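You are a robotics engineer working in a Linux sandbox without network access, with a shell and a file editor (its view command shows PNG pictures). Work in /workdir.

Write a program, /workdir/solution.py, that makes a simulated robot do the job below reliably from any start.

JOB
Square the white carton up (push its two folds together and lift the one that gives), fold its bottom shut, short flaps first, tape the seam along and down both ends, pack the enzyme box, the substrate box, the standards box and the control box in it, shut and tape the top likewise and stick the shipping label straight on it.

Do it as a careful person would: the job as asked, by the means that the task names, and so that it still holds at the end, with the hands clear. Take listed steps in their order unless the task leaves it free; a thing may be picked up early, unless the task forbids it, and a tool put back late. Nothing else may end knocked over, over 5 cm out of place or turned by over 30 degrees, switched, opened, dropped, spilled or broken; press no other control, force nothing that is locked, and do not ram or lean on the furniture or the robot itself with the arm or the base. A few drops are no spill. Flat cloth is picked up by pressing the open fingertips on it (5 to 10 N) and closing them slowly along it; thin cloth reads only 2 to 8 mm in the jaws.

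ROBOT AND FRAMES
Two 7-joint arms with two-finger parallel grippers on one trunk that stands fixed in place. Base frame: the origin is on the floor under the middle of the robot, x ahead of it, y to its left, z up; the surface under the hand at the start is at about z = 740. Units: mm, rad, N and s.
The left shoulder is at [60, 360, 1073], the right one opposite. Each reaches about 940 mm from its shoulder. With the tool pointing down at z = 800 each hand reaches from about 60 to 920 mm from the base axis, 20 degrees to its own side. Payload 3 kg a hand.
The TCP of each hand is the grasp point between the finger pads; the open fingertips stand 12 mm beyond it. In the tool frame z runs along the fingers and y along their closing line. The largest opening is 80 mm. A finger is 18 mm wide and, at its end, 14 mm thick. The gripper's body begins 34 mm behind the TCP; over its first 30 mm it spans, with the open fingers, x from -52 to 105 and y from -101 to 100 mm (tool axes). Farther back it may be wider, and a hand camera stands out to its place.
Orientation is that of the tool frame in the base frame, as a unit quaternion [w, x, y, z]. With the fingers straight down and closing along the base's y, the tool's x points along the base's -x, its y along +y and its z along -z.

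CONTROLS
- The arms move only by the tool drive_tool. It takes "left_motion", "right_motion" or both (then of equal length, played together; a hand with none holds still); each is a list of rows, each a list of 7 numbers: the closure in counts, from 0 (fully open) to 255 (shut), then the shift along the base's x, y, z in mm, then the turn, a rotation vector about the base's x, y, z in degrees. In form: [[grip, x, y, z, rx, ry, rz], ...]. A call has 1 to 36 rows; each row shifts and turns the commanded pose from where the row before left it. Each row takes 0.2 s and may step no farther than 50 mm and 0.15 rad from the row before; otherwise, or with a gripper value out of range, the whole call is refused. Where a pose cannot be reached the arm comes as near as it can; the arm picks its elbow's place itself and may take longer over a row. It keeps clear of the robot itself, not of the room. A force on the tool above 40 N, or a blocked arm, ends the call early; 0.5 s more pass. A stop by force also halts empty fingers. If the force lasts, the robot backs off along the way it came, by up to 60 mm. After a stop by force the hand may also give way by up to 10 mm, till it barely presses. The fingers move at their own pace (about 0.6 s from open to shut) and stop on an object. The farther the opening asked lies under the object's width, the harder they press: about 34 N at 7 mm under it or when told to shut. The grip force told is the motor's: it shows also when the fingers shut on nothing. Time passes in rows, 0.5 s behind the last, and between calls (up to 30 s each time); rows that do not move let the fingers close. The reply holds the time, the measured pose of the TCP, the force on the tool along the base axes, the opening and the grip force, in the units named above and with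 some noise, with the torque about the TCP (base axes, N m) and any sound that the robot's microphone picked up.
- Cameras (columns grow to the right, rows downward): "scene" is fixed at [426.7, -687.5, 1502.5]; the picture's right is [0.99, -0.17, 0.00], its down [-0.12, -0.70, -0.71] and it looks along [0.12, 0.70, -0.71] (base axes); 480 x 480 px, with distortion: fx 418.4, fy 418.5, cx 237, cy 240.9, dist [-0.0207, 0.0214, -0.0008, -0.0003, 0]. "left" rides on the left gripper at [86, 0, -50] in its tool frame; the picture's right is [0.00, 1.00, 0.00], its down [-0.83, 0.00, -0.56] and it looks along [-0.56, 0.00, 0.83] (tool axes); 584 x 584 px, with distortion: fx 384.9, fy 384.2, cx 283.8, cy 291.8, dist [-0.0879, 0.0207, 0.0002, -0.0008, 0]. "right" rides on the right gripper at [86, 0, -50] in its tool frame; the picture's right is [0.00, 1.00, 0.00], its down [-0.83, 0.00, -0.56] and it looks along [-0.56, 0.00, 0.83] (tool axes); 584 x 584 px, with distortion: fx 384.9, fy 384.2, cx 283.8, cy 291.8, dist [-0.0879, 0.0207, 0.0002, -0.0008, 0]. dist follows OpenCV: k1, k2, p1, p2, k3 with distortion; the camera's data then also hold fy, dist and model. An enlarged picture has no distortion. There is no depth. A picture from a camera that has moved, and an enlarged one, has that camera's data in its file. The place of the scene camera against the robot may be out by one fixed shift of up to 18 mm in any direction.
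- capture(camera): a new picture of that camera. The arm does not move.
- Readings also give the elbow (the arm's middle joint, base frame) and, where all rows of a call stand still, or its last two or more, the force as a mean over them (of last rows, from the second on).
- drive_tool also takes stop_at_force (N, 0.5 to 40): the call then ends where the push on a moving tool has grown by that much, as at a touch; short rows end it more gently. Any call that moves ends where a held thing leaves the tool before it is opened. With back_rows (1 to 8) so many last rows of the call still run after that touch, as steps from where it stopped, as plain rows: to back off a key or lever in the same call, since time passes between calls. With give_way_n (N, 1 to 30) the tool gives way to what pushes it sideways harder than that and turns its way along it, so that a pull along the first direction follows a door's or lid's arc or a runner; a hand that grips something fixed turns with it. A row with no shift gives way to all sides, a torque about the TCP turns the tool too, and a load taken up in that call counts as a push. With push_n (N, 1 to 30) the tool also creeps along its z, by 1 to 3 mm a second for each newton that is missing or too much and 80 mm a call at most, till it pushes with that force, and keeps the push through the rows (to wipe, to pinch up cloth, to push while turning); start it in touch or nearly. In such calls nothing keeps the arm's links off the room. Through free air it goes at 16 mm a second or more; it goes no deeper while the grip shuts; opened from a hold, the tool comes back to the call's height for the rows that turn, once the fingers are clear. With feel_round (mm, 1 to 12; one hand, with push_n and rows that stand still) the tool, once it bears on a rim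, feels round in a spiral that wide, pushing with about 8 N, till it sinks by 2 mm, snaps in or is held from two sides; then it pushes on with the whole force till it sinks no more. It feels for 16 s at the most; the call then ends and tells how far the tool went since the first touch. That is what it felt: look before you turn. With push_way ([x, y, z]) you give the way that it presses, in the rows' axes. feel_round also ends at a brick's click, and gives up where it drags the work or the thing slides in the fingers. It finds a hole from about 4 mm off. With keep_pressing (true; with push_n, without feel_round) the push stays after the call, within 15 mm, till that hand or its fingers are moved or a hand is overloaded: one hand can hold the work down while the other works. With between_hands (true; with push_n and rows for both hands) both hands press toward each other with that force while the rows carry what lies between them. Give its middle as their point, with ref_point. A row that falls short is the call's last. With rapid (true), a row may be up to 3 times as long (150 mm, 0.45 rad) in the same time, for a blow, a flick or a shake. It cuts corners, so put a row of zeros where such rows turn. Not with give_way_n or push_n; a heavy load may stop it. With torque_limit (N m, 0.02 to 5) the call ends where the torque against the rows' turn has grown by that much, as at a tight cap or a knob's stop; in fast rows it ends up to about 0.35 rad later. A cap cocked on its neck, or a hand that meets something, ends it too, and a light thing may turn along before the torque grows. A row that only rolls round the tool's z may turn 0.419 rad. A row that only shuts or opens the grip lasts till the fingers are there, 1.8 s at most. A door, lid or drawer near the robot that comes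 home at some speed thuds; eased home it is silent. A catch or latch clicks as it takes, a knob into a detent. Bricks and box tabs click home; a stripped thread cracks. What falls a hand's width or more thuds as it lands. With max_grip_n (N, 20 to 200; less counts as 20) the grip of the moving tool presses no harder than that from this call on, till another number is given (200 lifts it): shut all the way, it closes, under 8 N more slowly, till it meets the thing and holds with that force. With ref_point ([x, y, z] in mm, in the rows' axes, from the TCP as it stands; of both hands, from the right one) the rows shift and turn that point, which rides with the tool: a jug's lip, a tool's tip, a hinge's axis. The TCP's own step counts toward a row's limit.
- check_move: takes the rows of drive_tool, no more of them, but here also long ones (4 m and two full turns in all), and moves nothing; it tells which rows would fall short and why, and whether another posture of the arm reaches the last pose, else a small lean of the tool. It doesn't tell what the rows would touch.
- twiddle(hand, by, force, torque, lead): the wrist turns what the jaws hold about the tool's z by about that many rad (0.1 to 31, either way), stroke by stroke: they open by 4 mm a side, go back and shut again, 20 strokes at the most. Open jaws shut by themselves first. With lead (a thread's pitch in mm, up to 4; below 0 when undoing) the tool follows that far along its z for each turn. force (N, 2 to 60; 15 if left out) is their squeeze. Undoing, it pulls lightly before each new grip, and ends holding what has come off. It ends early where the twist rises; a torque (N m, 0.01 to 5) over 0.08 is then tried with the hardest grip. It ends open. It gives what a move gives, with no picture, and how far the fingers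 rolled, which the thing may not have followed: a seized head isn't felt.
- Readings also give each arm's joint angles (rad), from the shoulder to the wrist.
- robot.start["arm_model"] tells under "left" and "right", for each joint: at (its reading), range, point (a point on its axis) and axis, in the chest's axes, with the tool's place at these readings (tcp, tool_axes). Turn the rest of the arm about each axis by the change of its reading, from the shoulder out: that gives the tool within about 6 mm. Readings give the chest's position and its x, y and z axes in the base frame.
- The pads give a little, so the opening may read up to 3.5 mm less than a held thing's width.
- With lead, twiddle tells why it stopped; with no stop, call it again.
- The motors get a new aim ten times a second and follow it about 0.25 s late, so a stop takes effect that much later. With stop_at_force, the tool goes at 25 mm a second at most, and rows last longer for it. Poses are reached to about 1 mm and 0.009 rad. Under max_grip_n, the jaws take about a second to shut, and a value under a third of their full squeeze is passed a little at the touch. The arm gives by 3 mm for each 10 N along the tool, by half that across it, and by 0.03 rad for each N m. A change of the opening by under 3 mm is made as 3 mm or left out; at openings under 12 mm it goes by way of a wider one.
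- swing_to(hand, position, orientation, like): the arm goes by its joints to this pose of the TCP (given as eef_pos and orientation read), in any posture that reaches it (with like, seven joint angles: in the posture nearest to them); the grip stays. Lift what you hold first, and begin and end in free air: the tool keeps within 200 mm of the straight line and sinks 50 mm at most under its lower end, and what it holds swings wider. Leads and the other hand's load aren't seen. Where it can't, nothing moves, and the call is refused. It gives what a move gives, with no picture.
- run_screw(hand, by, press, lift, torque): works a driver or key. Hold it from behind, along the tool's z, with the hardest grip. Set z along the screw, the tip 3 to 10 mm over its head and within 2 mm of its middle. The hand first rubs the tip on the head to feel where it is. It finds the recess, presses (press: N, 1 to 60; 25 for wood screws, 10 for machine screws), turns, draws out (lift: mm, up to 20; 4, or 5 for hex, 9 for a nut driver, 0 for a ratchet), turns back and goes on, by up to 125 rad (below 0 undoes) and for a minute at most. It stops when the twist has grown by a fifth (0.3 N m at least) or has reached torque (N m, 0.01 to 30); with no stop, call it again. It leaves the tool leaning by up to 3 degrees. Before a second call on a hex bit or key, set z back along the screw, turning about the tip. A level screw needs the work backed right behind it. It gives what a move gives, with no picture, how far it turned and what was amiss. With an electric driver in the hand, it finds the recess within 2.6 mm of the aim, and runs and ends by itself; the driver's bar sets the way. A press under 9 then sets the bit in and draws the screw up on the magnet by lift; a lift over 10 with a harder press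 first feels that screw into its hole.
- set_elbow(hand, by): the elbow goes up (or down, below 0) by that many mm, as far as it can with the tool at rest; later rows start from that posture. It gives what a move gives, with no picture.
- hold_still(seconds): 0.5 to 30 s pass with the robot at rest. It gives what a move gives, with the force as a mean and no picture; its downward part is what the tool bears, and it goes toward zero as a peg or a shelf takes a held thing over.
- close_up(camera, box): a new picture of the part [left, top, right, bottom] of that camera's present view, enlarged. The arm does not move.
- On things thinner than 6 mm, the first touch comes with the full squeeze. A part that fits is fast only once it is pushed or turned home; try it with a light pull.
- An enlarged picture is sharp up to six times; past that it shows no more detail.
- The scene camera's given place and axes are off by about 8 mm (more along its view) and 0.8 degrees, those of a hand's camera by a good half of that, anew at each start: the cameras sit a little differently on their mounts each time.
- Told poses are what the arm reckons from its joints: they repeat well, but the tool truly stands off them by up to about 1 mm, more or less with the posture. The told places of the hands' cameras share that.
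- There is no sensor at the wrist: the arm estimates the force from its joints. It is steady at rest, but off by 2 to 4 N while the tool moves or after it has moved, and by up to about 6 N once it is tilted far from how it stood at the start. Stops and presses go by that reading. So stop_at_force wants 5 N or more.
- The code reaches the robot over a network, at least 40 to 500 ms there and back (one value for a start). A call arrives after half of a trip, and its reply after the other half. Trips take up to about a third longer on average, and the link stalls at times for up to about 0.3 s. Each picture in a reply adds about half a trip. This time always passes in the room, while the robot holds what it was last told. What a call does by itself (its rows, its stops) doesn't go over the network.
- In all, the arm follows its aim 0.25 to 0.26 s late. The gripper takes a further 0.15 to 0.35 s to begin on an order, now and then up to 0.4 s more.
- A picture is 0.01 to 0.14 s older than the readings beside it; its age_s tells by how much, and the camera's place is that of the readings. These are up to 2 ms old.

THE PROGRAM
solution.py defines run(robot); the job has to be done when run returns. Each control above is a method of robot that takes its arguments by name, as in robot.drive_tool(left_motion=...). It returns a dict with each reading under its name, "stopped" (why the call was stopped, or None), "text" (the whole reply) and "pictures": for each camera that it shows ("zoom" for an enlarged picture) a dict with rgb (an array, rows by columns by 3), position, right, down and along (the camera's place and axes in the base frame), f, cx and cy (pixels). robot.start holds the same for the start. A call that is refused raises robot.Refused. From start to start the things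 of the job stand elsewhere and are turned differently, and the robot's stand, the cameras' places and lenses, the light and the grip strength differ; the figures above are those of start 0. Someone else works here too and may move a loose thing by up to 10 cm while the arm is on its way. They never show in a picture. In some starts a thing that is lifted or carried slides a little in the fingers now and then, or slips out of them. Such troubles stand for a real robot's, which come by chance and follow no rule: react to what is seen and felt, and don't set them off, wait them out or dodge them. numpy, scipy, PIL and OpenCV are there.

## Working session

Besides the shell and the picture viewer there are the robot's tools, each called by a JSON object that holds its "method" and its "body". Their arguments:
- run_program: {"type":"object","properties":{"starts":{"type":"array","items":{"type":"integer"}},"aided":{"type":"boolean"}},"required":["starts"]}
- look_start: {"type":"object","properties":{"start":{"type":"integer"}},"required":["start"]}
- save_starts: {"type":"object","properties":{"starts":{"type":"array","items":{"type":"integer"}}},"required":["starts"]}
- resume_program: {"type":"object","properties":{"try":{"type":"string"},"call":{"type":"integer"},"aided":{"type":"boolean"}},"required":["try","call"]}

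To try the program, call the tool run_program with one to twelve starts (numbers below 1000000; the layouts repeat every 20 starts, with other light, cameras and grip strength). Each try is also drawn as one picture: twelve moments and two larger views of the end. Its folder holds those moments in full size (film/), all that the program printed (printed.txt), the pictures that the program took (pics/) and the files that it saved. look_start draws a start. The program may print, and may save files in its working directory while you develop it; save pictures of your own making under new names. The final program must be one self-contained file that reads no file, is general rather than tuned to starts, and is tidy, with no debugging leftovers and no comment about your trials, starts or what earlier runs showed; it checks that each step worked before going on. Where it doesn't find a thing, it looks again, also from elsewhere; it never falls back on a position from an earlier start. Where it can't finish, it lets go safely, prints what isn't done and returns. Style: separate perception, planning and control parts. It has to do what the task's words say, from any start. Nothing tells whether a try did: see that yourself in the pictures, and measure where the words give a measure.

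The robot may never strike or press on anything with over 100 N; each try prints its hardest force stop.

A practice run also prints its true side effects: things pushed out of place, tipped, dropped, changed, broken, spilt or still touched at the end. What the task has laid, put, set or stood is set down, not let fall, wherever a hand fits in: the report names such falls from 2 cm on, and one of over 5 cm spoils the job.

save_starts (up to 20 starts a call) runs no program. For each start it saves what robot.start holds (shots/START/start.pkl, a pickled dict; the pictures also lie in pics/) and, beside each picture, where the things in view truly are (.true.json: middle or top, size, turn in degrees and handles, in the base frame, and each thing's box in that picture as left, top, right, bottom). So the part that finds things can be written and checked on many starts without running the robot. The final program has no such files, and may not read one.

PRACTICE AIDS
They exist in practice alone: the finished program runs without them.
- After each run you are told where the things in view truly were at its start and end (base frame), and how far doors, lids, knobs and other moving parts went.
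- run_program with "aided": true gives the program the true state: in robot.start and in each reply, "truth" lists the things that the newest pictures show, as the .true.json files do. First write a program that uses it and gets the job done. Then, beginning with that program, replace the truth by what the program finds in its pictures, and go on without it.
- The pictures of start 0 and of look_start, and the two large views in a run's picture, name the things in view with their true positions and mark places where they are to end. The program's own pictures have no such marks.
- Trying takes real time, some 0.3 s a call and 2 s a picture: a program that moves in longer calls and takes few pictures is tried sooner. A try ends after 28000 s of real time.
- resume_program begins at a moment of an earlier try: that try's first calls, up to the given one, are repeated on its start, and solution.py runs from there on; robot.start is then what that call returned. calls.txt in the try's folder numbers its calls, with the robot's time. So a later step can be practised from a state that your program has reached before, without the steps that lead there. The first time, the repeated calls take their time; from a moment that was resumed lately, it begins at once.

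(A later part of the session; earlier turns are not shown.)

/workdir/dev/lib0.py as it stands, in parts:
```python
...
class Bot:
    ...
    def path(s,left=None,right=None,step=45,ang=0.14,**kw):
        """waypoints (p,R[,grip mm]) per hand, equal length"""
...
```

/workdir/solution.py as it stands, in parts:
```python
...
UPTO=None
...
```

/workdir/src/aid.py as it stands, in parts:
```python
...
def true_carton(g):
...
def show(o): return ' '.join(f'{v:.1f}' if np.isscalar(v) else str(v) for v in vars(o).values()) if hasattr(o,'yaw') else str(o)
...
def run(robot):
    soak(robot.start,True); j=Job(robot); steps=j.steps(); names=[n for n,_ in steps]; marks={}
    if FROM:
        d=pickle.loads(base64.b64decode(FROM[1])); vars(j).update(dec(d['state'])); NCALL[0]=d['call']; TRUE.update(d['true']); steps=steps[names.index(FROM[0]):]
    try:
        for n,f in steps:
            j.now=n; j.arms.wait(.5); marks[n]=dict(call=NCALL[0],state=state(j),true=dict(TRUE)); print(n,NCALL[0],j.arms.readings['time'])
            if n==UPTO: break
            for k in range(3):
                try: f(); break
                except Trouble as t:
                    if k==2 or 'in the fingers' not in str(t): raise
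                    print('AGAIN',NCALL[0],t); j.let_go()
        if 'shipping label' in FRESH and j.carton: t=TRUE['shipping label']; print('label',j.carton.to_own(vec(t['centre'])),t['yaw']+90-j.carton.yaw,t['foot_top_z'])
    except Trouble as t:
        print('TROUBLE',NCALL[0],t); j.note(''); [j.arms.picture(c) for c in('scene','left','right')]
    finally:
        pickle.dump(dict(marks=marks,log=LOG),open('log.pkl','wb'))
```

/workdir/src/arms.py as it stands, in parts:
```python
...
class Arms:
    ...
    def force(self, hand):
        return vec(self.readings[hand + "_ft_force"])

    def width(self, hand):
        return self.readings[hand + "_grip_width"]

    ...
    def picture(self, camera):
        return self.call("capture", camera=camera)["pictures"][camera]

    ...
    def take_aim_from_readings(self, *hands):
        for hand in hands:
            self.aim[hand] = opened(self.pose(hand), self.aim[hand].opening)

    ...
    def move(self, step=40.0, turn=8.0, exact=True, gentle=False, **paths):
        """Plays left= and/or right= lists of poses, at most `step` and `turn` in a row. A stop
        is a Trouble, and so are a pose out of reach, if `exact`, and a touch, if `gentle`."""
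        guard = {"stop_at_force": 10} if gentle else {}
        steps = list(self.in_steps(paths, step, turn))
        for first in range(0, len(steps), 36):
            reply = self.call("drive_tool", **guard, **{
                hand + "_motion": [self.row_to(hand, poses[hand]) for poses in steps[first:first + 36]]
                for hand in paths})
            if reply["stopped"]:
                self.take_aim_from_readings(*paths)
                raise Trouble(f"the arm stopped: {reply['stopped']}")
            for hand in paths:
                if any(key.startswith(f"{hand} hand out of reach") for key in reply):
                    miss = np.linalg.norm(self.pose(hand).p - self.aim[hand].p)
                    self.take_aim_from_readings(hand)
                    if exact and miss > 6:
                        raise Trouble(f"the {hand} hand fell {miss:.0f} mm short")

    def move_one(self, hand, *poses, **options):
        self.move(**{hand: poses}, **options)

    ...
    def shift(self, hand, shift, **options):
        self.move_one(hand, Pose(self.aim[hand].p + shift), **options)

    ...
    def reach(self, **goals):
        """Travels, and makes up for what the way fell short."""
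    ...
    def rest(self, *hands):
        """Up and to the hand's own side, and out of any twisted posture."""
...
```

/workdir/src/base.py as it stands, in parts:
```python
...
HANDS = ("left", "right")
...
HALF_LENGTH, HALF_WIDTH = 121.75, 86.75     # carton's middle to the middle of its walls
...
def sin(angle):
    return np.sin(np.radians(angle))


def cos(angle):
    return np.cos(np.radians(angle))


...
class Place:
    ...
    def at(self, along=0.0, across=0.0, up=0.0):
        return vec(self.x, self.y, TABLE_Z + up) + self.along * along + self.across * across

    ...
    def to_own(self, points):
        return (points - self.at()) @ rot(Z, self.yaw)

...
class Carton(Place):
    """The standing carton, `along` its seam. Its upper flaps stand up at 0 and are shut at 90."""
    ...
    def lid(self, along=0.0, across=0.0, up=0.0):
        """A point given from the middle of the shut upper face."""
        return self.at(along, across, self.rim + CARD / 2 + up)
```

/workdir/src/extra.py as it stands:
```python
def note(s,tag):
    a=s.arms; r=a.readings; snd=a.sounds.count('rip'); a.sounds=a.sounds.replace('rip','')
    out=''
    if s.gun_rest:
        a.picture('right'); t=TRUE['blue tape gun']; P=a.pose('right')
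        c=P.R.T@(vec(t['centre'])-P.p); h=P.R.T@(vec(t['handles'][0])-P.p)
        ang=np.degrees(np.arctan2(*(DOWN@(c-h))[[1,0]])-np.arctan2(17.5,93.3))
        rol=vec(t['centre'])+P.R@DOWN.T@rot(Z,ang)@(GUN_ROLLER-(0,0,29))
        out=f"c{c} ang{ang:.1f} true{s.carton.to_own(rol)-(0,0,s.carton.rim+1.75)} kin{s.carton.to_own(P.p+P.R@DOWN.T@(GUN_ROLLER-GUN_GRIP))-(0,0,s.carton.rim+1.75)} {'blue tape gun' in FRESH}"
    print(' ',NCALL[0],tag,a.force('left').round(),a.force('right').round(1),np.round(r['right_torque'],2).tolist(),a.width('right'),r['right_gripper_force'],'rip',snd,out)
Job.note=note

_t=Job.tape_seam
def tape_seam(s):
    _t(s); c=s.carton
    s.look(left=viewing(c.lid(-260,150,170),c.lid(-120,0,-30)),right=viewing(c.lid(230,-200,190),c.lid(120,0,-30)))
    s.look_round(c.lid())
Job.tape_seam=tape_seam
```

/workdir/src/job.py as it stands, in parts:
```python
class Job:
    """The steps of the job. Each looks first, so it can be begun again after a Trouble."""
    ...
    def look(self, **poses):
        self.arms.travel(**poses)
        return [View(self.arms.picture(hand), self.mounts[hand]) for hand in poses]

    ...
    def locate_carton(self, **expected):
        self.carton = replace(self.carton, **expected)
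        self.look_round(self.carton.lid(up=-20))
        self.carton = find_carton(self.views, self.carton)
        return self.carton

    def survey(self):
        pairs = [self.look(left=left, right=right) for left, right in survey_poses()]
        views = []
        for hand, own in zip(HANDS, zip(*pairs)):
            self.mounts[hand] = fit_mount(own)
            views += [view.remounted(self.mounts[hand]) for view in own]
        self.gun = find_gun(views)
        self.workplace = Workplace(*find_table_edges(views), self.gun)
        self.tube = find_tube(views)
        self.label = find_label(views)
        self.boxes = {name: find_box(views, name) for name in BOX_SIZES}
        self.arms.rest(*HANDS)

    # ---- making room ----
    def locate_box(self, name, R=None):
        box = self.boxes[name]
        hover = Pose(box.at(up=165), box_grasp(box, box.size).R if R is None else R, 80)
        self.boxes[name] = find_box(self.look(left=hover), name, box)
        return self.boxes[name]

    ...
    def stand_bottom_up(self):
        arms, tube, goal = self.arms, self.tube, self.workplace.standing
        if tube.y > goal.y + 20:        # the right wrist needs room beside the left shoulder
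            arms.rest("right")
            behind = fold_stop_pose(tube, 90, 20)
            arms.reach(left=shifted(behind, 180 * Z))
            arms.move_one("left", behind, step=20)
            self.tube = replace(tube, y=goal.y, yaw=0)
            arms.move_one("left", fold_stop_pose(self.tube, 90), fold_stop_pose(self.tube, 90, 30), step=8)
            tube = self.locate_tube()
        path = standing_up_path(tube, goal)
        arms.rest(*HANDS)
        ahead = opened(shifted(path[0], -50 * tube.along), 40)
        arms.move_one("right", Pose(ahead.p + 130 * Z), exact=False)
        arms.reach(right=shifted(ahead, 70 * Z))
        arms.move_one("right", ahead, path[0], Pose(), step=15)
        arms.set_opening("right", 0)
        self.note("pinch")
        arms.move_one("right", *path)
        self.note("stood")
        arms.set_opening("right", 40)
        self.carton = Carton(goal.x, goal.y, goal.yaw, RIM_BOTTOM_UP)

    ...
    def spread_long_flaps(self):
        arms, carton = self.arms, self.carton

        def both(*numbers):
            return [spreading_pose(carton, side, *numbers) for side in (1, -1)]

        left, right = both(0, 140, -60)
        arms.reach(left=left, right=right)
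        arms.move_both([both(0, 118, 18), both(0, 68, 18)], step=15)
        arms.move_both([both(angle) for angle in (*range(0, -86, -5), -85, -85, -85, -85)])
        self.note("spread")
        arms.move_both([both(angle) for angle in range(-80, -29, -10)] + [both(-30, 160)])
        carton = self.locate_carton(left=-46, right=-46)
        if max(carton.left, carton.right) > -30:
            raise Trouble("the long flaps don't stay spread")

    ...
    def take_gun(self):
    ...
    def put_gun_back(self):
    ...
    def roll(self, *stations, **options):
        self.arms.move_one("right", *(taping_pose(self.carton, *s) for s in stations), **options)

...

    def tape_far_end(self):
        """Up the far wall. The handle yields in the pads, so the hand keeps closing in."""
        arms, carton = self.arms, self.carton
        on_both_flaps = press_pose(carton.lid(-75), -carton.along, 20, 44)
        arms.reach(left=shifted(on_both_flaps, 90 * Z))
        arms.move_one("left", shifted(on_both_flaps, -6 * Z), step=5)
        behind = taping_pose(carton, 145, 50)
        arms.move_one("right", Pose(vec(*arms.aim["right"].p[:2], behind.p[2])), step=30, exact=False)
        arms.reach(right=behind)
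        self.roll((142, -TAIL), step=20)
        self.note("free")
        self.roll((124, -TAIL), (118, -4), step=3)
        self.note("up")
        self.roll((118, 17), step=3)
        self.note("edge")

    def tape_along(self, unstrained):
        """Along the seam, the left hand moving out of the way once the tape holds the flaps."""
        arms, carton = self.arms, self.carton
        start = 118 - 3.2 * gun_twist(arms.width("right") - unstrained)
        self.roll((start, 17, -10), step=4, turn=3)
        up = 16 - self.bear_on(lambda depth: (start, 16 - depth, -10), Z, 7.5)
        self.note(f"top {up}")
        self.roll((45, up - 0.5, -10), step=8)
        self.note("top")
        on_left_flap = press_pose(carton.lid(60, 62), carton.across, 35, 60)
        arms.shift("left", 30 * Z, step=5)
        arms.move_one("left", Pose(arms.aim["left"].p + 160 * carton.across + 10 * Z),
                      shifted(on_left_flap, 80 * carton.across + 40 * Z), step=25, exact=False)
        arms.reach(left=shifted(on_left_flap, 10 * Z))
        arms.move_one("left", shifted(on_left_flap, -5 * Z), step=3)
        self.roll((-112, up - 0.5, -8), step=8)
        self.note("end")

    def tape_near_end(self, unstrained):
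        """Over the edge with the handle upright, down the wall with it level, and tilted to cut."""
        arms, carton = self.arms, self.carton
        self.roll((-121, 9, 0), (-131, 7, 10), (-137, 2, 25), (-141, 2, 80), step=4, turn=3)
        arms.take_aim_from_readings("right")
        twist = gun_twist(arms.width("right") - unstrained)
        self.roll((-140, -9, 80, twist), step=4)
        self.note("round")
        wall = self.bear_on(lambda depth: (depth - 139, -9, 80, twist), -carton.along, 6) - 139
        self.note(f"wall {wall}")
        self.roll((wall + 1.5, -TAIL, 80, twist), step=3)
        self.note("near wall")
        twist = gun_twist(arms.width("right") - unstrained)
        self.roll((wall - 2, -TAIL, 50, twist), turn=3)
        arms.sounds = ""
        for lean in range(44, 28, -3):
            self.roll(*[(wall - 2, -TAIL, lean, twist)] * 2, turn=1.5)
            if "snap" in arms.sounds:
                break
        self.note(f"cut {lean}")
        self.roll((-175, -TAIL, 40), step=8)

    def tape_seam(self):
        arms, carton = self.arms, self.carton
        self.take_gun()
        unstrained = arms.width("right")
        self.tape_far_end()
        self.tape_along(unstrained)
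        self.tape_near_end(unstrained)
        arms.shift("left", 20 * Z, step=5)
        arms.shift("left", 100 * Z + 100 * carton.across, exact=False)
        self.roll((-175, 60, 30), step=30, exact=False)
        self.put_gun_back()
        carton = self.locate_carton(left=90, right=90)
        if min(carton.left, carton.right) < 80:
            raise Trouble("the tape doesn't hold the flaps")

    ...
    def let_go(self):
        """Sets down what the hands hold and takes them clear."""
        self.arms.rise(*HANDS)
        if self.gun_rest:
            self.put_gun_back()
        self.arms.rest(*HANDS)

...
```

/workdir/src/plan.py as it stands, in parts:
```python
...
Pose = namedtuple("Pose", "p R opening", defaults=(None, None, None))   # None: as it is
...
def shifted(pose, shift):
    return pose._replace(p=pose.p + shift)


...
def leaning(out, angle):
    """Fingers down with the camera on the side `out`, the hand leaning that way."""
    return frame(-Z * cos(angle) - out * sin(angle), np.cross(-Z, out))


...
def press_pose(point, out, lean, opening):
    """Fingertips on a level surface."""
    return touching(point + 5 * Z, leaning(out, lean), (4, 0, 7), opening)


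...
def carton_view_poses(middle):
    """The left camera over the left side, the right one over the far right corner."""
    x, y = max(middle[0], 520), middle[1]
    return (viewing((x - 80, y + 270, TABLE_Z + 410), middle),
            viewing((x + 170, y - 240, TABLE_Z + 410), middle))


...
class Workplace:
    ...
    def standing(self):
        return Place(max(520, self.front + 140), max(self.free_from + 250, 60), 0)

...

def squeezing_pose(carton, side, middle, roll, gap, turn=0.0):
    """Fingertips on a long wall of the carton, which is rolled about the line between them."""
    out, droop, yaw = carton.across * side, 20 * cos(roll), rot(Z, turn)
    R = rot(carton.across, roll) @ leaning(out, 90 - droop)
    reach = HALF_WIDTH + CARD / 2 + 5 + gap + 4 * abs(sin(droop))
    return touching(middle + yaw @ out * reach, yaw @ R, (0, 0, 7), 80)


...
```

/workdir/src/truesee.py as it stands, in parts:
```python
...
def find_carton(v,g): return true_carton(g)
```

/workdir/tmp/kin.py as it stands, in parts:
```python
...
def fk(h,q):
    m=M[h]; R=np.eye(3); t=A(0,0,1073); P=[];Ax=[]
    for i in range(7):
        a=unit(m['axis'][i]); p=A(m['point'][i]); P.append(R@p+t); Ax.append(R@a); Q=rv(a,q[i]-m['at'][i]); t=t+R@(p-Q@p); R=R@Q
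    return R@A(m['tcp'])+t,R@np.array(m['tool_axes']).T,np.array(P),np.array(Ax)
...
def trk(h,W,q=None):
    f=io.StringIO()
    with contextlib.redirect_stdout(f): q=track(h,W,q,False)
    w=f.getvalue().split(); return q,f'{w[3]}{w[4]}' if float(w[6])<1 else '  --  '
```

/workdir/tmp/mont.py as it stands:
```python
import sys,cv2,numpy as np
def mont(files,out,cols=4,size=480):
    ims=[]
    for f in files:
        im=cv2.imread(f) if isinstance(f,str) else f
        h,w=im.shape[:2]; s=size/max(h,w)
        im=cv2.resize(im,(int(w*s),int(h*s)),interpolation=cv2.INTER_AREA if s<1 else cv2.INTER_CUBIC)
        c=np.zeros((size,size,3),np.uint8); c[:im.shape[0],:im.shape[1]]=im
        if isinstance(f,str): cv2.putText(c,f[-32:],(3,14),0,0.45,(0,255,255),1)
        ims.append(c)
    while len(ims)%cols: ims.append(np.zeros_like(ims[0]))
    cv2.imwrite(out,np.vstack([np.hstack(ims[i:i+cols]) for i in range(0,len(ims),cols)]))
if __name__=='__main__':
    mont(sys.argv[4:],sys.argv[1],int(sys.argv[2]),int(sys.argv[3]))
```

View /workdir/tmp/m1.jpg

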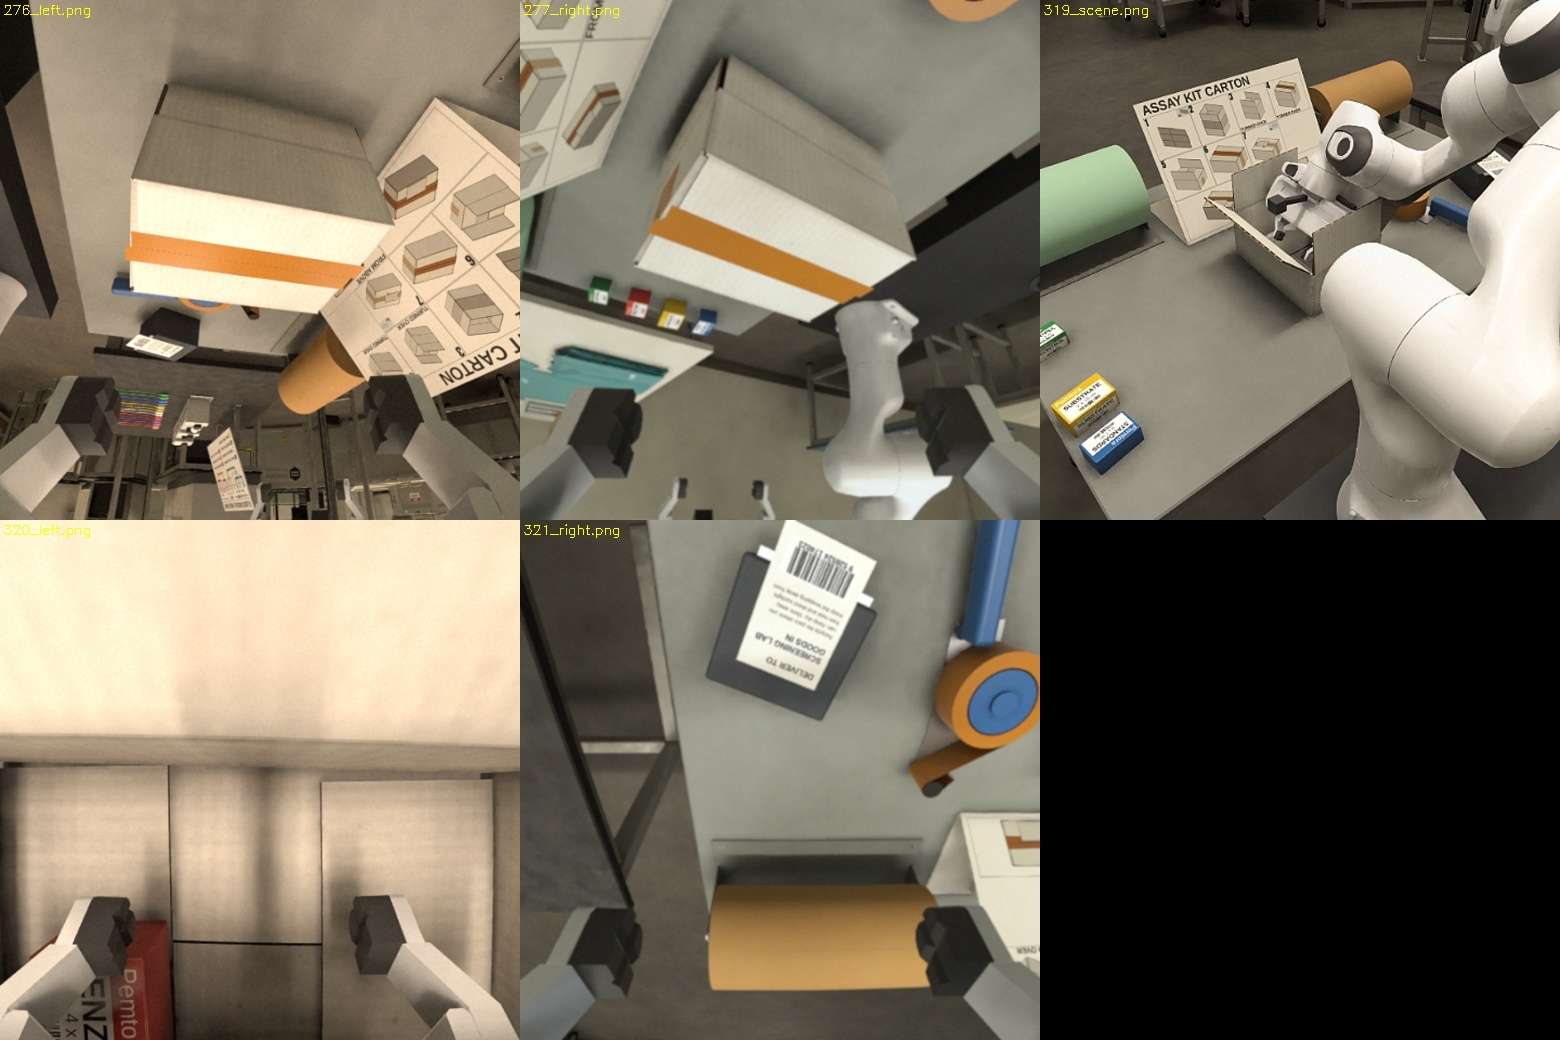

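```bash
cd /workdir && cat tmp/kin.py | cut -c1-260; cd runs/060_start7/pics; python3 /workdir/tmp/mont.py /workdir/tmp/m1.jpg 2 500 272_left.png 273_right.png; cat 320_left.json | tr -d ' \n' | cut -c1-400
```

```text
import sys,pickle; sys.path.insert(0,'/workdir/dev')
from lib0 import *
M=pickle.load(open('/workdir/shots/0/start.pkl','rb'))['arm_model']
LIM=np.array(M['left']['range'])
def rv(a,t):
    K=np.array([[0,-a[2],a[1]],[a[2],0,-a[0]],[-a[1],a[0],0]]); return np.eye(3)+np.sin(t)*K+(1-np.cos(t))*K@K
def fk(h,q):
    m=M[h]; R=np.eye(3); t=A(0,0,1073); P=[];Ax=[]
    for i in range(7):
        a=unit(m['axis'][i]); p=A(m['point'][i]); P.append(R@p+t); Ax.append(R@a); Q=rv(a,q[i]-m['at'][i]); t=t+R@(p-Q@p); R=R@Q
    return R@A(m['tcp'])+t,R@np.array(m['tool_axes']).T,np.array(P),np.array(Ax)
def margin(q): return np.minimum(q-LIM[:,0],LIM[:,1]-q)
def ik(h,p,R,q,it=30,ns=.02):
    q=np.array(q,float)
    for k in range(it):
        t,Q,P,Ax=fk(h,q); e=np.r_[(p-t)/300,Rot.from_matrix(R@Q.T).as_rotvec()]; J=np.vstack([np.cross(Ax,t-P).T/300,Ax.T])
        Ji=J.T@np.linalg.inv(J@J.T+1e-3*np.eye(6)); g=np.exp(-(q-LIM[:,0])/.25)-np.exp(-(LIM[:,1]-q)/.25)-.03*q*A(0,0,1,0,0,0,0)
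        d=Ji@e+(np.eye(7)-Ji@J)@g*ns*10*(k<it-3); d*=min(1,.3/max(abs(d).max(),1e-9)); q=np.clip(q+d,*LIM.T)
    t,Q,P,Ax=fk(h,q); return q,np.linalg.norm(p-t)+100*np.linalg.norm(Rot.from_matrix(R@Q.T).as_rotvec())
HOME={'left':A(0,-.2,0,2.4,0,.9,0),'right':A(0,-.2,0,2.4,0,.9,0)}
def track(h,W,q=None,show=True):
    q=HOME[h] if q is None else q; p0,R0,_,_=fk(h,q); worst=(9,0); emax=0
    for w in W:
        p,R=w[:2]; v=Rot.from_matrix(R@R0.T).as_rotvec(); n=int(max(np.linalg.norm(p-p0)/30,np.linalg.norm(v)/.1))+1
        for k in range(1,n+1):
            q,e=ik(h,p0+(p-p0)*k/n,Rot.from_rotvec(v*k/n).as_matrix()@R0,q,7); emax=max(emax,e); worst=min(worst,(margin(q).min(),margin(q).argmin()+1))
        p0,R0=p,R
        if show: print('  ',p,np.round(q,2).tolist(),round(e,1),'elbow',fk(h,q)[2][3])
    print(h,'worst margin %.2f j%d'%worst,'err %.1f'%emax); return q
import itertools,io,contextlib
sn=lambda a:np.sin(np.radians(a)); cs_=lambda a:np.cos(np.radians(a))
def parts(w): return [((-18,-101,-100),(18,101,-34)),((-52,-16,-80),(-28,16,-44)),((18,-13,-82),(111,13,-48)),((-42,-42,-250),(42,42,-107)),((-9,w/2,-34),(9,w/2+18,12)),((-9,-w/2-18,-34),(9,-w/2,12))]
def boxpts(lo,hi,n=8):
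    P=np.array(list(itertools.product(*[np.linspace(a,b,n) for a,b in zip(lo,hi)]))); return P[((P==lo)|(P==hi)).sum(1)>=1]
def hpts(p,R,w=0,k=6): return p+np.vstack([boxpts(*b) for b in parts(w)[:k]])@R.T
def dbox(P,lo,hi):
    d=np.maximum(A(lo)-P,P-A(hi)); return (np.linalg.norm(np.maximum(d,0),axis=1)+np.minimum(d.max(1),0)).min()
def hh(a,b):
    P=(hpts(*a)-b[0])@b[1]; return min(dbox(P,*x) for x in parts(b[2] if len(b)>2 else 0))
def trk(h,W,q=None):
    f=io.StringIO()
    with contextlib.redirect_stdout(f): q=track(h,W,q,False)
    w=f.getvalue().split(); return q,f'{w[3]}{w[4]}' if float(w[6])<1 else '  --  '
{"position":[514.6,184.4,902.0],"right":[1.0,0.0041,0.0013],"down":[0.0041,-0.9998,-0.0185],"along":[0.0012,0.0185,-0.9998],"f":384.9,"cx":283.8,"cy":291.8,"fy":384.2,"dist":[-0.0879,0.0207,0.0002,-0.0008,0],"model":"radial","age_s":0.023}
```

View /workdir/tmp/m1.jpg

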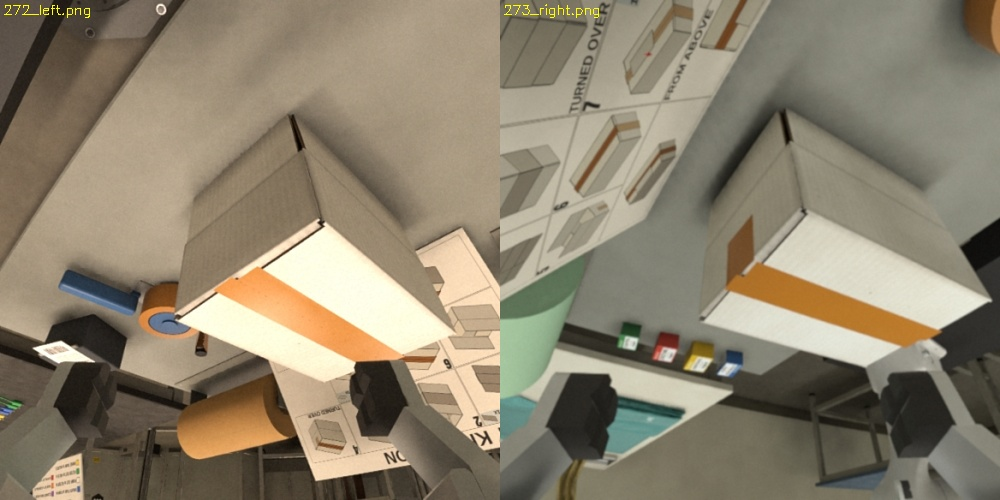

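```bash
cd /workdir && cat > tmp/fore.py <<'E'
import sys; sys.path.insert(0,'/workdir/tmp')
import kin
exec(open('/workdir/src/base.py').read()+open('/workdir/src/plan.py').read())
np.set_printoptions(precision=2,suppress=True,linewidth=200)
def q_of(h,P,q=None): return kin.trk(h,[(P.p+200*Z,P.R),(P.p,P.R)],q)[0]
def wrist_pts(h,q):
    t,Q,P,Ax=kin.fk(h,q); a5,a6=Ax[4],Ax[5]
    c=P[5]+a6*((P[4]-P[5])@a6); u=np.cross(a5,a6)
    ring=lambda o,r:[c+a6*o+r*(a5*cos(a)+u*sin(a)) for a in range(0,360,15)]
    return c,a6,ring
def panel_d(Pts,o,e1,l1,e2,l2):
    d=Pts-o; a=np.clip(d@e1,-l1,l1); b=np.clip(d@e2,0,l2); return np.linalg.norm(d-np.outer(a,e1)-np.outer(b,e2),axis=1).min()
if __name__=='__main__':
  for cx,cy in((520,112),(540,52),(590,60),(520,170)):
    c=Carton(cx,cy,0)
    for (al,ac,up,ln) in((-6,36,52,36),(-6,36,40,30),(4,34,40,36),(6,30,34,35)):
        P=Pose(c.at(al,ac,up),leaning(c.across,-ln)); q=q_of('left',P); w,a6,ring=wrist_pts('left',q)
        print((cx,cy),(al,ac,up,ln),q,c.to_own(w).round(),a6,'elbow',kin.fk('left',q)[2][3].round())
E
python3 tmp/fore.py; grep -n "def pack" -A40 dev/e13.py | cut -c1-220 | head -70
```

```text
(520, 112) (-6, 36, 52, 36) [ 0.39  0.56  0.2   2.08 -0.74  1.05 -0.44] [-43. -21. 266.] [0.9  0.34 0.25] elbow [ 272.  255. 1298.]
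(520, 112) (-6, 36, 40, 30) [ 0.37  0.55  0.18  2.13 -0.7   0.91 -0.47] [-46.   1. 259.] [0.89 0.39 0.23] elbow [ 272.  261. 1301.]
(520, 112) (4, 34, 40, 36) [ 0.39  0.6   0.19  2.03 -0.75  1.04 -0.44] [-33. -23. 254.] [0.9  0.34 0.25] elbow [ 282.  252. 1287.]
(520, 112) (6, 30, 34, 35) [ 0.39  0.62  0.19  2.02 -0.74  1.02 -0.44] [-32. -24. 249.] [0.9  0.35 0.25] elbow [ 284.  250. 1283.]
(540, 52) (-6, 36, 52, 36) [ 0.45  0.67  0.22  1.87 -0.69  1.15 -0.45] [-44. -21. 266.] [0.9  0.35 0.26] elbow [ 285.  230. 1271.]
(540, 52) (-6, 36, 40, 30) [ 0.44  0.65  0.2   1.93 -0.65  1.01 -0.47] [-46.   0. 258.] [0.89 0.4  0.23] elbow [ 285.  237. 1275.]
(540, 52) (4, 34, 40, 36) [ 0.46  0.72  0.21  1.83 -0.7   1.15 -0.45] [-35. -24. 254.] [0.9  0.35 0.26] elbow [ 293.  226. 1259.]
(540, 52) (6, 30, 34, 35) [ 0.46  0.73  0.21  1.82 -0.69  1.13 -0.46] [-33. -24. 249.] [0.9  0.36 0.25] elbow [ 295.  224. 1255.]
(590, 60) (-6, 36, 52, 36) [ 0.43  0.75  0.19  1.72 -0.7   1.19 -0.53] [-50. -24. 264.] [0.86 0.41 0.3 ] elbow [ 302.  230. 1249.]
(590, 60) (-6, 36, 40, 30) [ 0.41  0.73  0.18  1.78 -0.65  1.05 -0.55] [-52.  -3. 257.] [0.85 0.46 0.26] elbow [ 302.  237. 1254.]
(590, 60) (4, 34, 40, 36) [ 0.44  0.8   0.19  1.67 -0.7   1.19 -0.54] [-41. -26. 252.] [0.86 0.41 0.3 ] elbow [ 309.  226. 1236.]
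(590, 60) (6, 30, 34, 35) [ 0.44  0.81  0.18  1.66 -0.69  1.17 -0.54] [-39. -27. 247.] [0.86 0.42 0.29] elbow [ 311.  225. 1232.]
(520, 170) (-6, 36, 52, 36) [ 0.32  0.5   0.16  2.19 -0.8   0.96 -0.46] [-45. -22. 266.] [0.89 0.36 0.26] elbow [ 266.  278. 1312.]
(520, 170) (-6, 36, 40, 30) [ 0.3   0.49  0.13  2.23 -0.76  0.83 -0.5 ] [-48.  -1. 258.] [0.88 0.41 0.24] elbow [ 267.  283. 1313.]
(520, 170) (4, 34, 40, 36) [ 0.32  0.54  0.15  2.15 -0.81  0.96 -0.46] [-35. -24. 254.] [0.9  0.36 0.26] elbow [ 277.  274. 1301.]
(520, 170) (6, 30, 34, 35) [ 0.32  0.56  0.15  2.14 -0.8   0.94 -0.46] [-33. -24. 249.] [0.9  0.37 0.26] elbow [ 280.  273. 1298.]
5:def pack(b,nm,row,nc,nt,T,C):
6-    m,e,n,h=C; e=-e; L,W,H=SIZE[nm]; t=b.T[nm+' box']; c=A(t['centre']); c[2]=740+H
7-    d=rot(Z,wrap(t['yaw']-90))@Y; R=lean(d,-T); p=c+(nt-nc)*d-Z*2; R1=lean(n,-T)
8-    b.path(left=[(p+Z*250,R,W+24),(p+Z*60,R)]); b.path(left=[(p,R),(p,R)],step=15); b.path(left=[(p,R,0)]*2); b.path(left=[(p+Z*30,R)],step=10)
9-    s=25 if row==1 else 0; Rb=rot(n,s); Rf=Rb@R1
10-    pf=m+e*25+n*nt+Z*4.5+Rb@(e*W/2+Z*(H-2)) if row==1 else m-e*6+n*nt+Z*(4+H-2)
11-    pin=pf-e*(5 if row==1 else -6)
12-    top=pin.copy(); top[2]=740+250
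13-    b.path(left=[(p+Z*220,R),(top,Rf)],step=35)
14-    b.path(left=[(pin+Z*35,Rf)],step=15)
15-    b.path(left=[(pf+Z*22,Rf),(pf,Rf)],step=5); bs(b,nm,'down')
16-    b.path(left=[(pf,Rf,W+(24 if row==1 else 12))]*3); bs(b,nm,'open')
17-    b.path(left=[(pin+Z*35,Rf)],step=8)
18-    Q=lambda x,y,z,T,w:(m+e*x+n*y+Z*z,lean(n,-T),w)
19-    if row==1 and nc>0:
20-        b.path(left=[Q(-4,28,75,34,0)]*3+[Q(-4,28,38,34,0)]+[Q(-4,28,38,34,w) for w in range(15,66,10)]+[Q(-4,28,38,34,0)]*2+[Q(-4,4,40,23,0)]+[Q(-4,4,40,23,w) for w in range(15,56,10)]+[Q(-4,4,40,23,30),Q(-4,4,75,23,
21-    if row==2 and nc<0:
22-        b.path(left=[Q(-6,36,75,37,0)]*3+[Q(-6,36,38,37,0),Q(-6,8,38,24,0),Q(-6,16,38,26,0),Q(-6,16,75,26,0)],step=6,ang=.07); bs(b,nm,'nudged')
23-    b.by('left',Z*180,step=25); bs(b,nm,'out')
24-def run(robot):
25-    b=Bot(robot); b.cap('scene'); b.cap('left'); C=upright(b)
26-    b.swing('right',(420,-450,1080),DOWN,like=(0,-.2,0,2.3,0,1,0))
27-    for nm,x in(('standards',770),('control',440),('substrate',660),('enzyme',550)):
28-        p=A(b.T[nm+' box']['centre']); R=DOWN; q=A(x,470,p[2]+1); R2=lean(Y,0)
29-        b.path(left=[(p+Z*100,R,80),(p,R),(p,R,0),(p,R),(p,R),(p+Z*70,R),(q+Z*70,R2),(q+Z*10,R2),(q,R2),(q,R2),(q,R2,80),(q,R2),(q+Z*100,R2)]); b.cap('left')
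30-    spread(b,85,.5); b.go('right',(420,-400,1080),DOWN); b.cap('scene'); b.cs(); C=upright(b)
31-    pack(b,'standards',1,-25,0,22,C); pack(b,'control',1,48,30,35,C); pack(b,'substrate',2,-20,4,23,C); pack(b,'enzyme',2,41,26,33,C)
32-    b.go('left',(550,400,1050),DOWN); b.cap('scene'); b.cs()
```

```bash
cd /workdir
python3 - <<'E'
s=open('/workdir/src/job.py').read()
a=s.index('        on_left_flap = press_pose'); b=s.index('        self.roll((-112, up')
s=s[:a]+'''        arms.shift("left", 30 * Z, step=5)
        arms.shift("left", 10 * Z + 230 * carton.across, step=25, exact=False)
'''+s[b:]
s=s.replace('''        arms.take_aim_from_readings("right")
        twist = gun_twist''','''        arms.take_aim_from_readings("right")
        astride_tape = press_pose(carton.lid(60), -carton.along, 0, 80)
        arms.move_one("left", shifted(astride_tape, 30 * Z + 230 * carton.across), exact=False)
        arms.reach(left=shifted(astride_tape, 20 * Z))
        arms.move_one("left", shifted(astride_tape, -6 * Z), step=4)
        twist = gun_twist''')
s=s.replace("arms.shift(\"left\", 100 * Z + 100 * carton.across, exact=False)","arms.shift(\"left\", 40 * Z + 200 * carton.across, exact=False)")
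s=s.replace('''        arms.rest("right")
        box = self.locate_box(name, leaning''','''        arms.rest(*HANDS)
        box = self.locate_box(name, leaning''')
open('/workdir/src/job.py','w').write(s)
s=open('/workdir/src/aid.py').read()
a=s.index('def note(');b=s.index('Job.note=note')
s=s[:a]+'''def note(s,tag):
    a=s.arms; snd=a.sounds.count('rip'); a.sounds=a.sounds.replace('rip','')
    print(' ',NCALL[0],tag,*[f"{h[0]}{a.force(h).round().astype(int)}w{a.width(h):.1f}q"+','.join(f'{v:.1f}' for v in a.readings[h+'_joint angles']) for h in HANDS],f'rip{snd}' if snd else '')
'''+s[b:]
s=s.replace("        if 'shipping label' in FRESH and j.carton:","        if 'shipping label' in FRESH and j.carton and not UPTO:")
s=s.replace("    finally:\n","    finally:\n        print(*TAILTXT[-3:],sep='\\n'); print('\\n'*3000)\n") if 0 else s
open('/workdir/src/aid.py','w').write(s)
open('/workdir/src/extra.py','w').write('''
def note2(s,tag):
    note(s,tag)
    if s.gun_rest and tag not in('raised','laid'): s.arms.picture('left'); s.arms.picture('scene'); print('      ',show(true_carton(s.carton))[:20])
Job.note=note2
''')
E
./b true from 055 tape1 extra
```

```text
resume 055_start7 151
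```

{"method": "resume_program", "body": {"try": "055_start7", "call": 151, "aided": true}}

```text
start 7: the program ran to its end; ended at 562 s after 75 calls; force stops 0; side effects: kit carton back bottom is still touched; kit carton front bottom is still touched; tape gun is still touched; picture: runs/061_start7/film.png
truly, at the start (base frame, mm): white carton middle [389.0, 288.0, 742.0], turned -55.0 degrees; enzyme box middle [615.0, 343.0, 758.0], turned 159.0 degrees; white carton inside top [352.0, 263.0, 828.0], turned -55.0 degrees; substrate box middle [471.0, 537.0, 759.0], turned -115.0 degrees; standards box middle [368.0, 502.0, 757.0], turned -23.0 degrees; control box middle [667.0, 467.0, 756.0], turned -80.0 degrees; shipping label middle [435.0, -408.0, 815.0], turned -112.0 degrees; white carton back bottom flap middle [410.0, 95.0, 752.0], turned to 0.0 degrees (shut 90.0, open 0.0); white carton back wall middle [487.0, 150.0, 752.0], turned to 178.0 degrees (shut 90.0, open 0.0); blue tape gun middle [482.0, -205.0, 769.0], turned 6.0 degrees; white carton left top flap middle [442.0, 369.0, 749.0], turned to 0.0 degrees (shut 90.0, open 0.0); white carton back top flap middle [563.0, 204.0, 752.0], turned to 0.0 degrees (shut 90.0, open 0.0); white carton left wall middle [369.0, 317.0, 749.0], turned to 2.0 degrees (shut 90.0, open 0.0); white carton front top flap middle [465.0, 342.0, 742.0], turned to 0.0 degrees (shut 90.0, open 0.0); leaflet middle [809.0, 53.0, 873.0], turned -91.0 degrees; white carton front bottom flap middle [312.0, 234.0, 742.0], turned to 0.0 degrees (shut 90.0, open 0.0)
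truly, at the end (base frame, mm): white carton middle [534.0, 194.0, 876.0], turned -179.0 degrees; enzyme box middle [547.0, 597.0, 758.0], turned -79.0 degrees; white carton inside top [536.0, 107.0, 921.0], turned -179.0 degrees; substrate box middle [464.0, 599.0, 759.0], turned -80.0 degrees; standards box middle [380.0, 597.0, 757.0], turned 100.0 degrees; control box middle [632.0, 598.0, 756.0], turned -80.0 degrees; white carton front bottom flap middle [535.0, 151.0, 927.0], turned to 90.3 degrees (shut 90.0, open 0.0); blue tape gun middle [268.0, 118.0, 992.0], turned 0.0 degrees; white carton back bottom flap middle [531.0, 64.0, 927.0], turned to 90.2 degrees (shut 90.0, open 0.0); white carton left wall middle [655.0, 110.0, 876.0], turned to 87.7 degrees (shut 90.0, open 0.0); white carton right bottom flap middle [454.0, 104.0, 922.0], turned to 91.6 degrees (shut 90.0, open 0.0); white carton front top flap middle [534.0, 194.0, 783.0], turned to 0.6 degrees (shut 90.0, open 0.0); white carton right wall middle [411.0, 104.0, 876.0], turned to 87.7 degrees (shut 90.0, open 0.0); white carton right top flap middle [411.0, 104.0, 787.0], turned to 0.2 degrees (shut 90.0, open 0.0); leaflet middle [809.0, 53.0, 873.0], turned -91.0 degrees
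truly, parts that move: white carton back bottom flap turns from 90 (shut) to 0 (open) degrees: 0 at the start, 0 to 90.3 on the way, 90.2 at the end; white carton back wall turns from 90 (shut) to 0 (open) degrees: 178 at the start, 92.3 to 178 on the way, 92.3 at the end; white carton left top flap turns from 90 (shut) to 0 (open) degrees: 0 at the start, 0 to 0 on the way, -0 at the end; white carton back top flap turns from 90 (shut) to 0 (open) degrees: 0 at the start, 0 to 1.7 on the way, 1.7 at the end; white carton left wall turns from 90 (shut) to 0 (open) degrees: 2 at the start, 2 to 87.7 on the way, 87.7 at the end; white carton front top flap turns from 90 (shut) to 0 (open) degrees: 0 at the start, 0 to 1.2 on the way, 0.6 at the end; white carton front bottom flap turns from 90 (shut) to 0 (open) degrees: 0 at the start, 0 to 90.3 on the way, 90.3 at the end; white carton left bottom flap turns from 90 (shut) to 0 (open) degrees: 90.9 at the start, 90.9 to 90.9 on the way, 90.9 at the end
tape1 152 422.4
  swing 155 right [-0.8, -0.5, 0.6, 2.4, 0.3, 1.1, -0.4]
  161 raised l[ 1  2 -1]w80.0q0.8,-0.6,-0.6,2.5,-0.1,1.1,-1.0 r[ 0  1 -6]w21.8q-0.5,0.2,0.4,2.5,1.1,1.5,0.3 
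  167 free l[ 0  3 19]w43.3q0.3,-0.1,0.3,2.7,-0.5,0.3,1.0 r[-1  0 -6]w21.8q-0.1,0.8,0.7,1.5,1.5,0.9,0.9 
       517.5 108.2 0.7 187.
  170 up l[-1  3 19]w43.3q0.3,-0.1,0.3,2.7,-0.5,0.3,1.0 r[ 5  0 -7]w22.6q-0.1,0.6,0.7,1.6,1.5,0.9,0.9 rip2
       517.5 108.1 0.6 187.
  173 edge l[ 0  3 19]w43.3q0.3,-0.1,0.3,2.7,-0.5,0.3,1.0 r[ 0  1 -7]w21.8q-0.1,0.6,0.7,1.6,1.5,0.9,1.0 
       517.6 108.1 0.6 187.
  183 top 9 l[ 0  2 19]w43.3q0.3,-0.1,0.3,2.7,-0.5,0.3,1.0 r[0 0 4]w21.8q-0.0,0.7,0.7,1.5,1.5,0.9,1.2 rip1
       517.6 108.1 0.6 187.
  186 top l[ 0  2 19]w43.3q0.3,-0.1,0.3,2.7,-0.5,0.3,1.0 r[2 0 4]w21.8q-0.1,0.5,0.7,1.8,1.6,0.9,1.0 rip2
       517.6 108.1 0.6 187.
  191 end l[0 2 2]w43.7q0.2,-0.5,-0.3,2.9,-0.3,0.3,0.3 r[2 1 6]w21.8q-0.2,0.1,0.9,2.3,2.0,1.1,0.9 rip4
       516.9 109.2 0.8 187.
  200 round l[-3  2 15]w80.0q0.6,0.3,-0.2,2.1,0.1,0.8,0.4 r[ 0  0 -6]w21.8q-0.1,-0.2,1.3,2.8,2.7,1.3,-1.0 
       531.5 107.5 1.2 187.
TROUBLE 221 the roller doesn't meet the carton
  221  l[ 0  2 14]w80.0q0.6,0.3,-0.2,2.1,0.1,0.8,0.4 r[-5  0 -6]w21.8q-0.2,-0.2,1.3,2.8,2.7,1.3,-1.1 rip1
       533.0 107.0 1.5 187.
```

```bash
cd /workdir && python3 - <<'E'
s=open('/workdir/src/plan.py').read()
s=s.replace('''def squeezing_pose(''','''def holding_down_path(carton):
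    """One finger on each long flap, closing in as they go down so that the carton isn't shoved."""
    return [press_pose(carton.lid(-75, 0, 65 * cos(angle)), -carton.along, 15,
                       2 * (HALF_WIDTH - 65 * sin(min(angle + 4, 90)))) for angle in (*range(48, 95, 2), 95.5)]


def squeezing_pose(''')
open('/workdir/src/plan.py','w').write(s)
s=open('/workdir/src/job.py').read()
a=s.index('        on_both_flaps = press_pose'); b=s.index('        behind = taping_pose')
s=s[:a]+s[b:]
s=s.replace('''    def tape_far_end(self):''','''    def hold_flaps_down(self):
        arms, path = self.arms, holding_down_path(self.carton)
        arms.reach(left=shifted(path[0], 45 * Z))
        arms.move_one("left", *path, step=10)
        view = self.look(right=carton_view_poses(self.carton.lid(up=-20))[1])
        self.carton = find_carton(view, replace(self.carton, left=90, right=90))

    def tape_far_end(self):''')
s=s.replace('''        arms, carton = self.arms, self.carton
        self.take_gun()
''','''        arms, carton = self.arms, self.carton
        self.hold_flaps_down()
        self.take_gun()
''')
s=s.replace("self.roll((-112, up - 0.5, -8), step=8)","self.roll((-113, up - 0.5, -8), (-113, up - 0.5, -8), (-119, up + 7, -8), step=8)")
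s=s.replace("self.roll((-121, 9, 0), (-131, 7, 10), (-137, 2, 25), (-141, 2, 80), step=4, turn=3)","self.roll((-130, 15, 5), (-139, 9, 25), (-142, 6, 80), step=4, turn=3)")
open('/workdir/src/job.py','w').write(s)
open('/workdir/src/extra.py','w').write('''
def note2(s,tag):
    note(s,tag)
    if s.gun_rest and tag in('free','near wall'): s.arms.picture('left'); s.arms.picture('scene'); print('      ',show(true_carton(s.carton))[:20])
Job.note=note2
''')
E
./b true from 055 tape1 extra
```

```text
resume 055_start7 151
```

{"method": "resume_program", "body": {"try": "055_start7", "call": 151, "aided": true}}

```text
start 7: the program ran to its end; ended at 459 s after 17 calls; force stops 0; side effects: kit carton back bottom is still touched; kit carton front bottom is still touched; picture: runs/062_start7/film.png
truly, at the start (base frame, mm): white carton middle [389.0, 288.0, 742.0], turned -55.0 degrees; enzyme box middle [615.0, 343.0, 758.0], turned 159.0 degrees; white carton inside top [352.0, 263.0, 828.0], turned -55.0 degrees; substrate box middle [471.0, 537.0, 759.0], turned -115.0 degrees; standards box middle [368.0, 502.0, 757.0], turned -23.0 degrees; control box middle [667.0, 467.0, 756.0], turned -80.0 degrees; shipping label middle [435.0, -408.0, 815.0], turned -112.0 degrees; white carton back bottom flap middle [410.0, 95.0, 752.0], turned to 0.0 degrees (shut 90.0, open 0.0); white carton back wall middle [487.0, 150.0, 752.0], turned to 178.0 degrees (shut 90.0, open 0.0); blue tape gun middle [482.0, -205.0, 769.0], turned 6.0 degrees; white carton left top flap middle [442.0, 369.0, 749.0], turned to 0.0 degrees (shut 90.0, open 0.0); white carton back top flap middle [563.0, 204.0, 752.0], turned to 0.0 degrees (shut 90.0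, open 0.0); white carton left wall middle [369.0, 317.0, 749.0], turned to 2.0 degrees (shut 90.0, open 0.0); white carton front top flap middle [465.0, 342.0, 742.0], turned to 0.0 degrees (shut 90.0, open 0.0); leaflet middle [809.0, 53.0, 873.0], turned -91.0 degrees; white carton front bottom flap middle [312.0, 234.0, 742.0], turned to 0.0 degrees (shut 90.0, open 0.0)
truly, at the end (base frame, mm): white carton middle [522.0, 201.0, 876.0], turned 180.0 degrees; enzyme box middle [547.0, 597.0, 758.0], turned -79.0 degrees; white carton inside top [522.0, 114.0, 921.0], turned 180.0 degrees; substrate box middle [464.0, 599.0, 759.0], turned -80.0 degrees; standards box middle [380.0, 597.0, 757.0], turned 100.0 degrees; control box middle [632.0, 598.0, 756.0], turned -80.0 degrees; white carton right bottom flap middle [440.0, 113.0, 922.0], turned to 91.6 degrees (shut 90.0, open 0.0); white carton back bottom flap middle [515.0, 70.0, 928.0], turned to 88.4 degrees (shut 90.0, open 0.0); white carton right wall middle [396.0, 115.0, 876.0], turned to 87.7 degrees (shut 90.0, open 0.0); white carton front bottom flap middle [522.0, 158.0, 928.0], turned to 88.2 degrees (shut 90.0, open 0.0); blue tape gun middle [450.0, -215.0, 769.0], turned -22.0 degrees; white carton left bottom flap middle [597.0, 115.0, 923.0], turned to 90.8 degrees (shut 90.0, open 0.0); white carton right top flap middle [397.0, 115.0, 787.0], turned to 0.2 degrees (shut 90.0, open 0.0); white carton back top flap middle [514.0, 28.0, 783.0], turned to 0.9 degrees (shut 90.0, open 0.0); white carton front top flap middle [522.0, 200.0, 783.0], turned to 0.7 degrees (shut 90.0, open 0.0); white carton left wall middle [640.0, 113.0, 876.0], turned to 87.7 degrees (shut 90.0, open 0.0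)
truly, parts that move: white carton back bottom flap turns from 90 (shut) to 0 (open) degrees: 0 at the start, 0 to 90.3 on the way, 88.4 at the end; white carton back wall turns from 90 (shut) to 0 (open) degrees: 178 at the start, 92.3 to 178 on the way, 92.3 at the end; white carton left top flap turns from 90 (shut) to 0 (open) degrees: 0 at the start, 0 to 0 on the way, 0 at the end; white carton back top flap turns from 90 (shut) to 0 (open) degrees: 0 at the start, 0 to 1.1 on the way, 0.9 at the end; white carton left wall turns from 90 (shut) to 0 (open) degrees: 2 at the start, 2 to 87.7 on the way, 87.7 at the end; white carton front top flap turns from 90 (shut) to 0 (open) degrees: 0 at the start, 0 to 0.7 on the way, 0.7 at the end; white carton front bottom flap turns from 90 (shut) to 0 (open) degrees: 0 at the start, 0 to 90.3 on the way, 88.2 at the end; white carton left bottom flap turns from 90 (shut) to 0 (open) degrees: 90.9 at the start, 90.8 to 90.9 on the way, 90.8 at the end
tape1 152 422.4
  swing 159 right [-0.8, -0.5, 0.6, 2.4, 0.3, 1.1, -0.4]
TROUBLE 165 the arm stopped: stopped in row 12 (right hand): the held thing left the tool; the commanded pose is now the measured one
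  165  l[0 3 6]w43.7q0.4,-0.1,0.1,2.7,-0.3,0.4,0.8 r[ 0  2 -1]w0.0q-0.4,0.1,0.5,2.5,0.6,0.9,0.0
```

```bash
cd /workdir && python3 - <<'E'
s=open('/workdir/src/aid.py').read()
s=s.replace("if k==2 or 'in the fingers' not in str(t): raise","if k==2 or not any(w in str(t) for w in('in the fingers','left the tool')): raise")
open('/workdir/src/aid.py','w').write(s)
s=open('/workdir/src/arms.py').read()
s=s.replace("""            if reply["stopped"]:
                self.take_aim_from_readings(*paths)""","""            if reply["stopped"]:
                self.take_aim_from_readings(*HANDS)""")
open('/workdir/src/arms.py','w').write(s)
s=open('/workdir/src/job.py').read()
s=s.replace('''        arms, carton = self.arms, self.carton
        self.hold_flaps_down()
''','''        arms, carton = self.arms, self.locate_carton()
        self.hold_flaps_down()
''')
s=s.replace('''        if self.gun_rest:
            self.put_gun_back()
''','''        if self.gun_rest and self.arms.width("right") > 15:
            self.put_gun_back()
''')
open('/workdir/src/job.py','w').write(s)
E
./b true from 055 tape1 extra
```

```text
resume 055_start7 151
```

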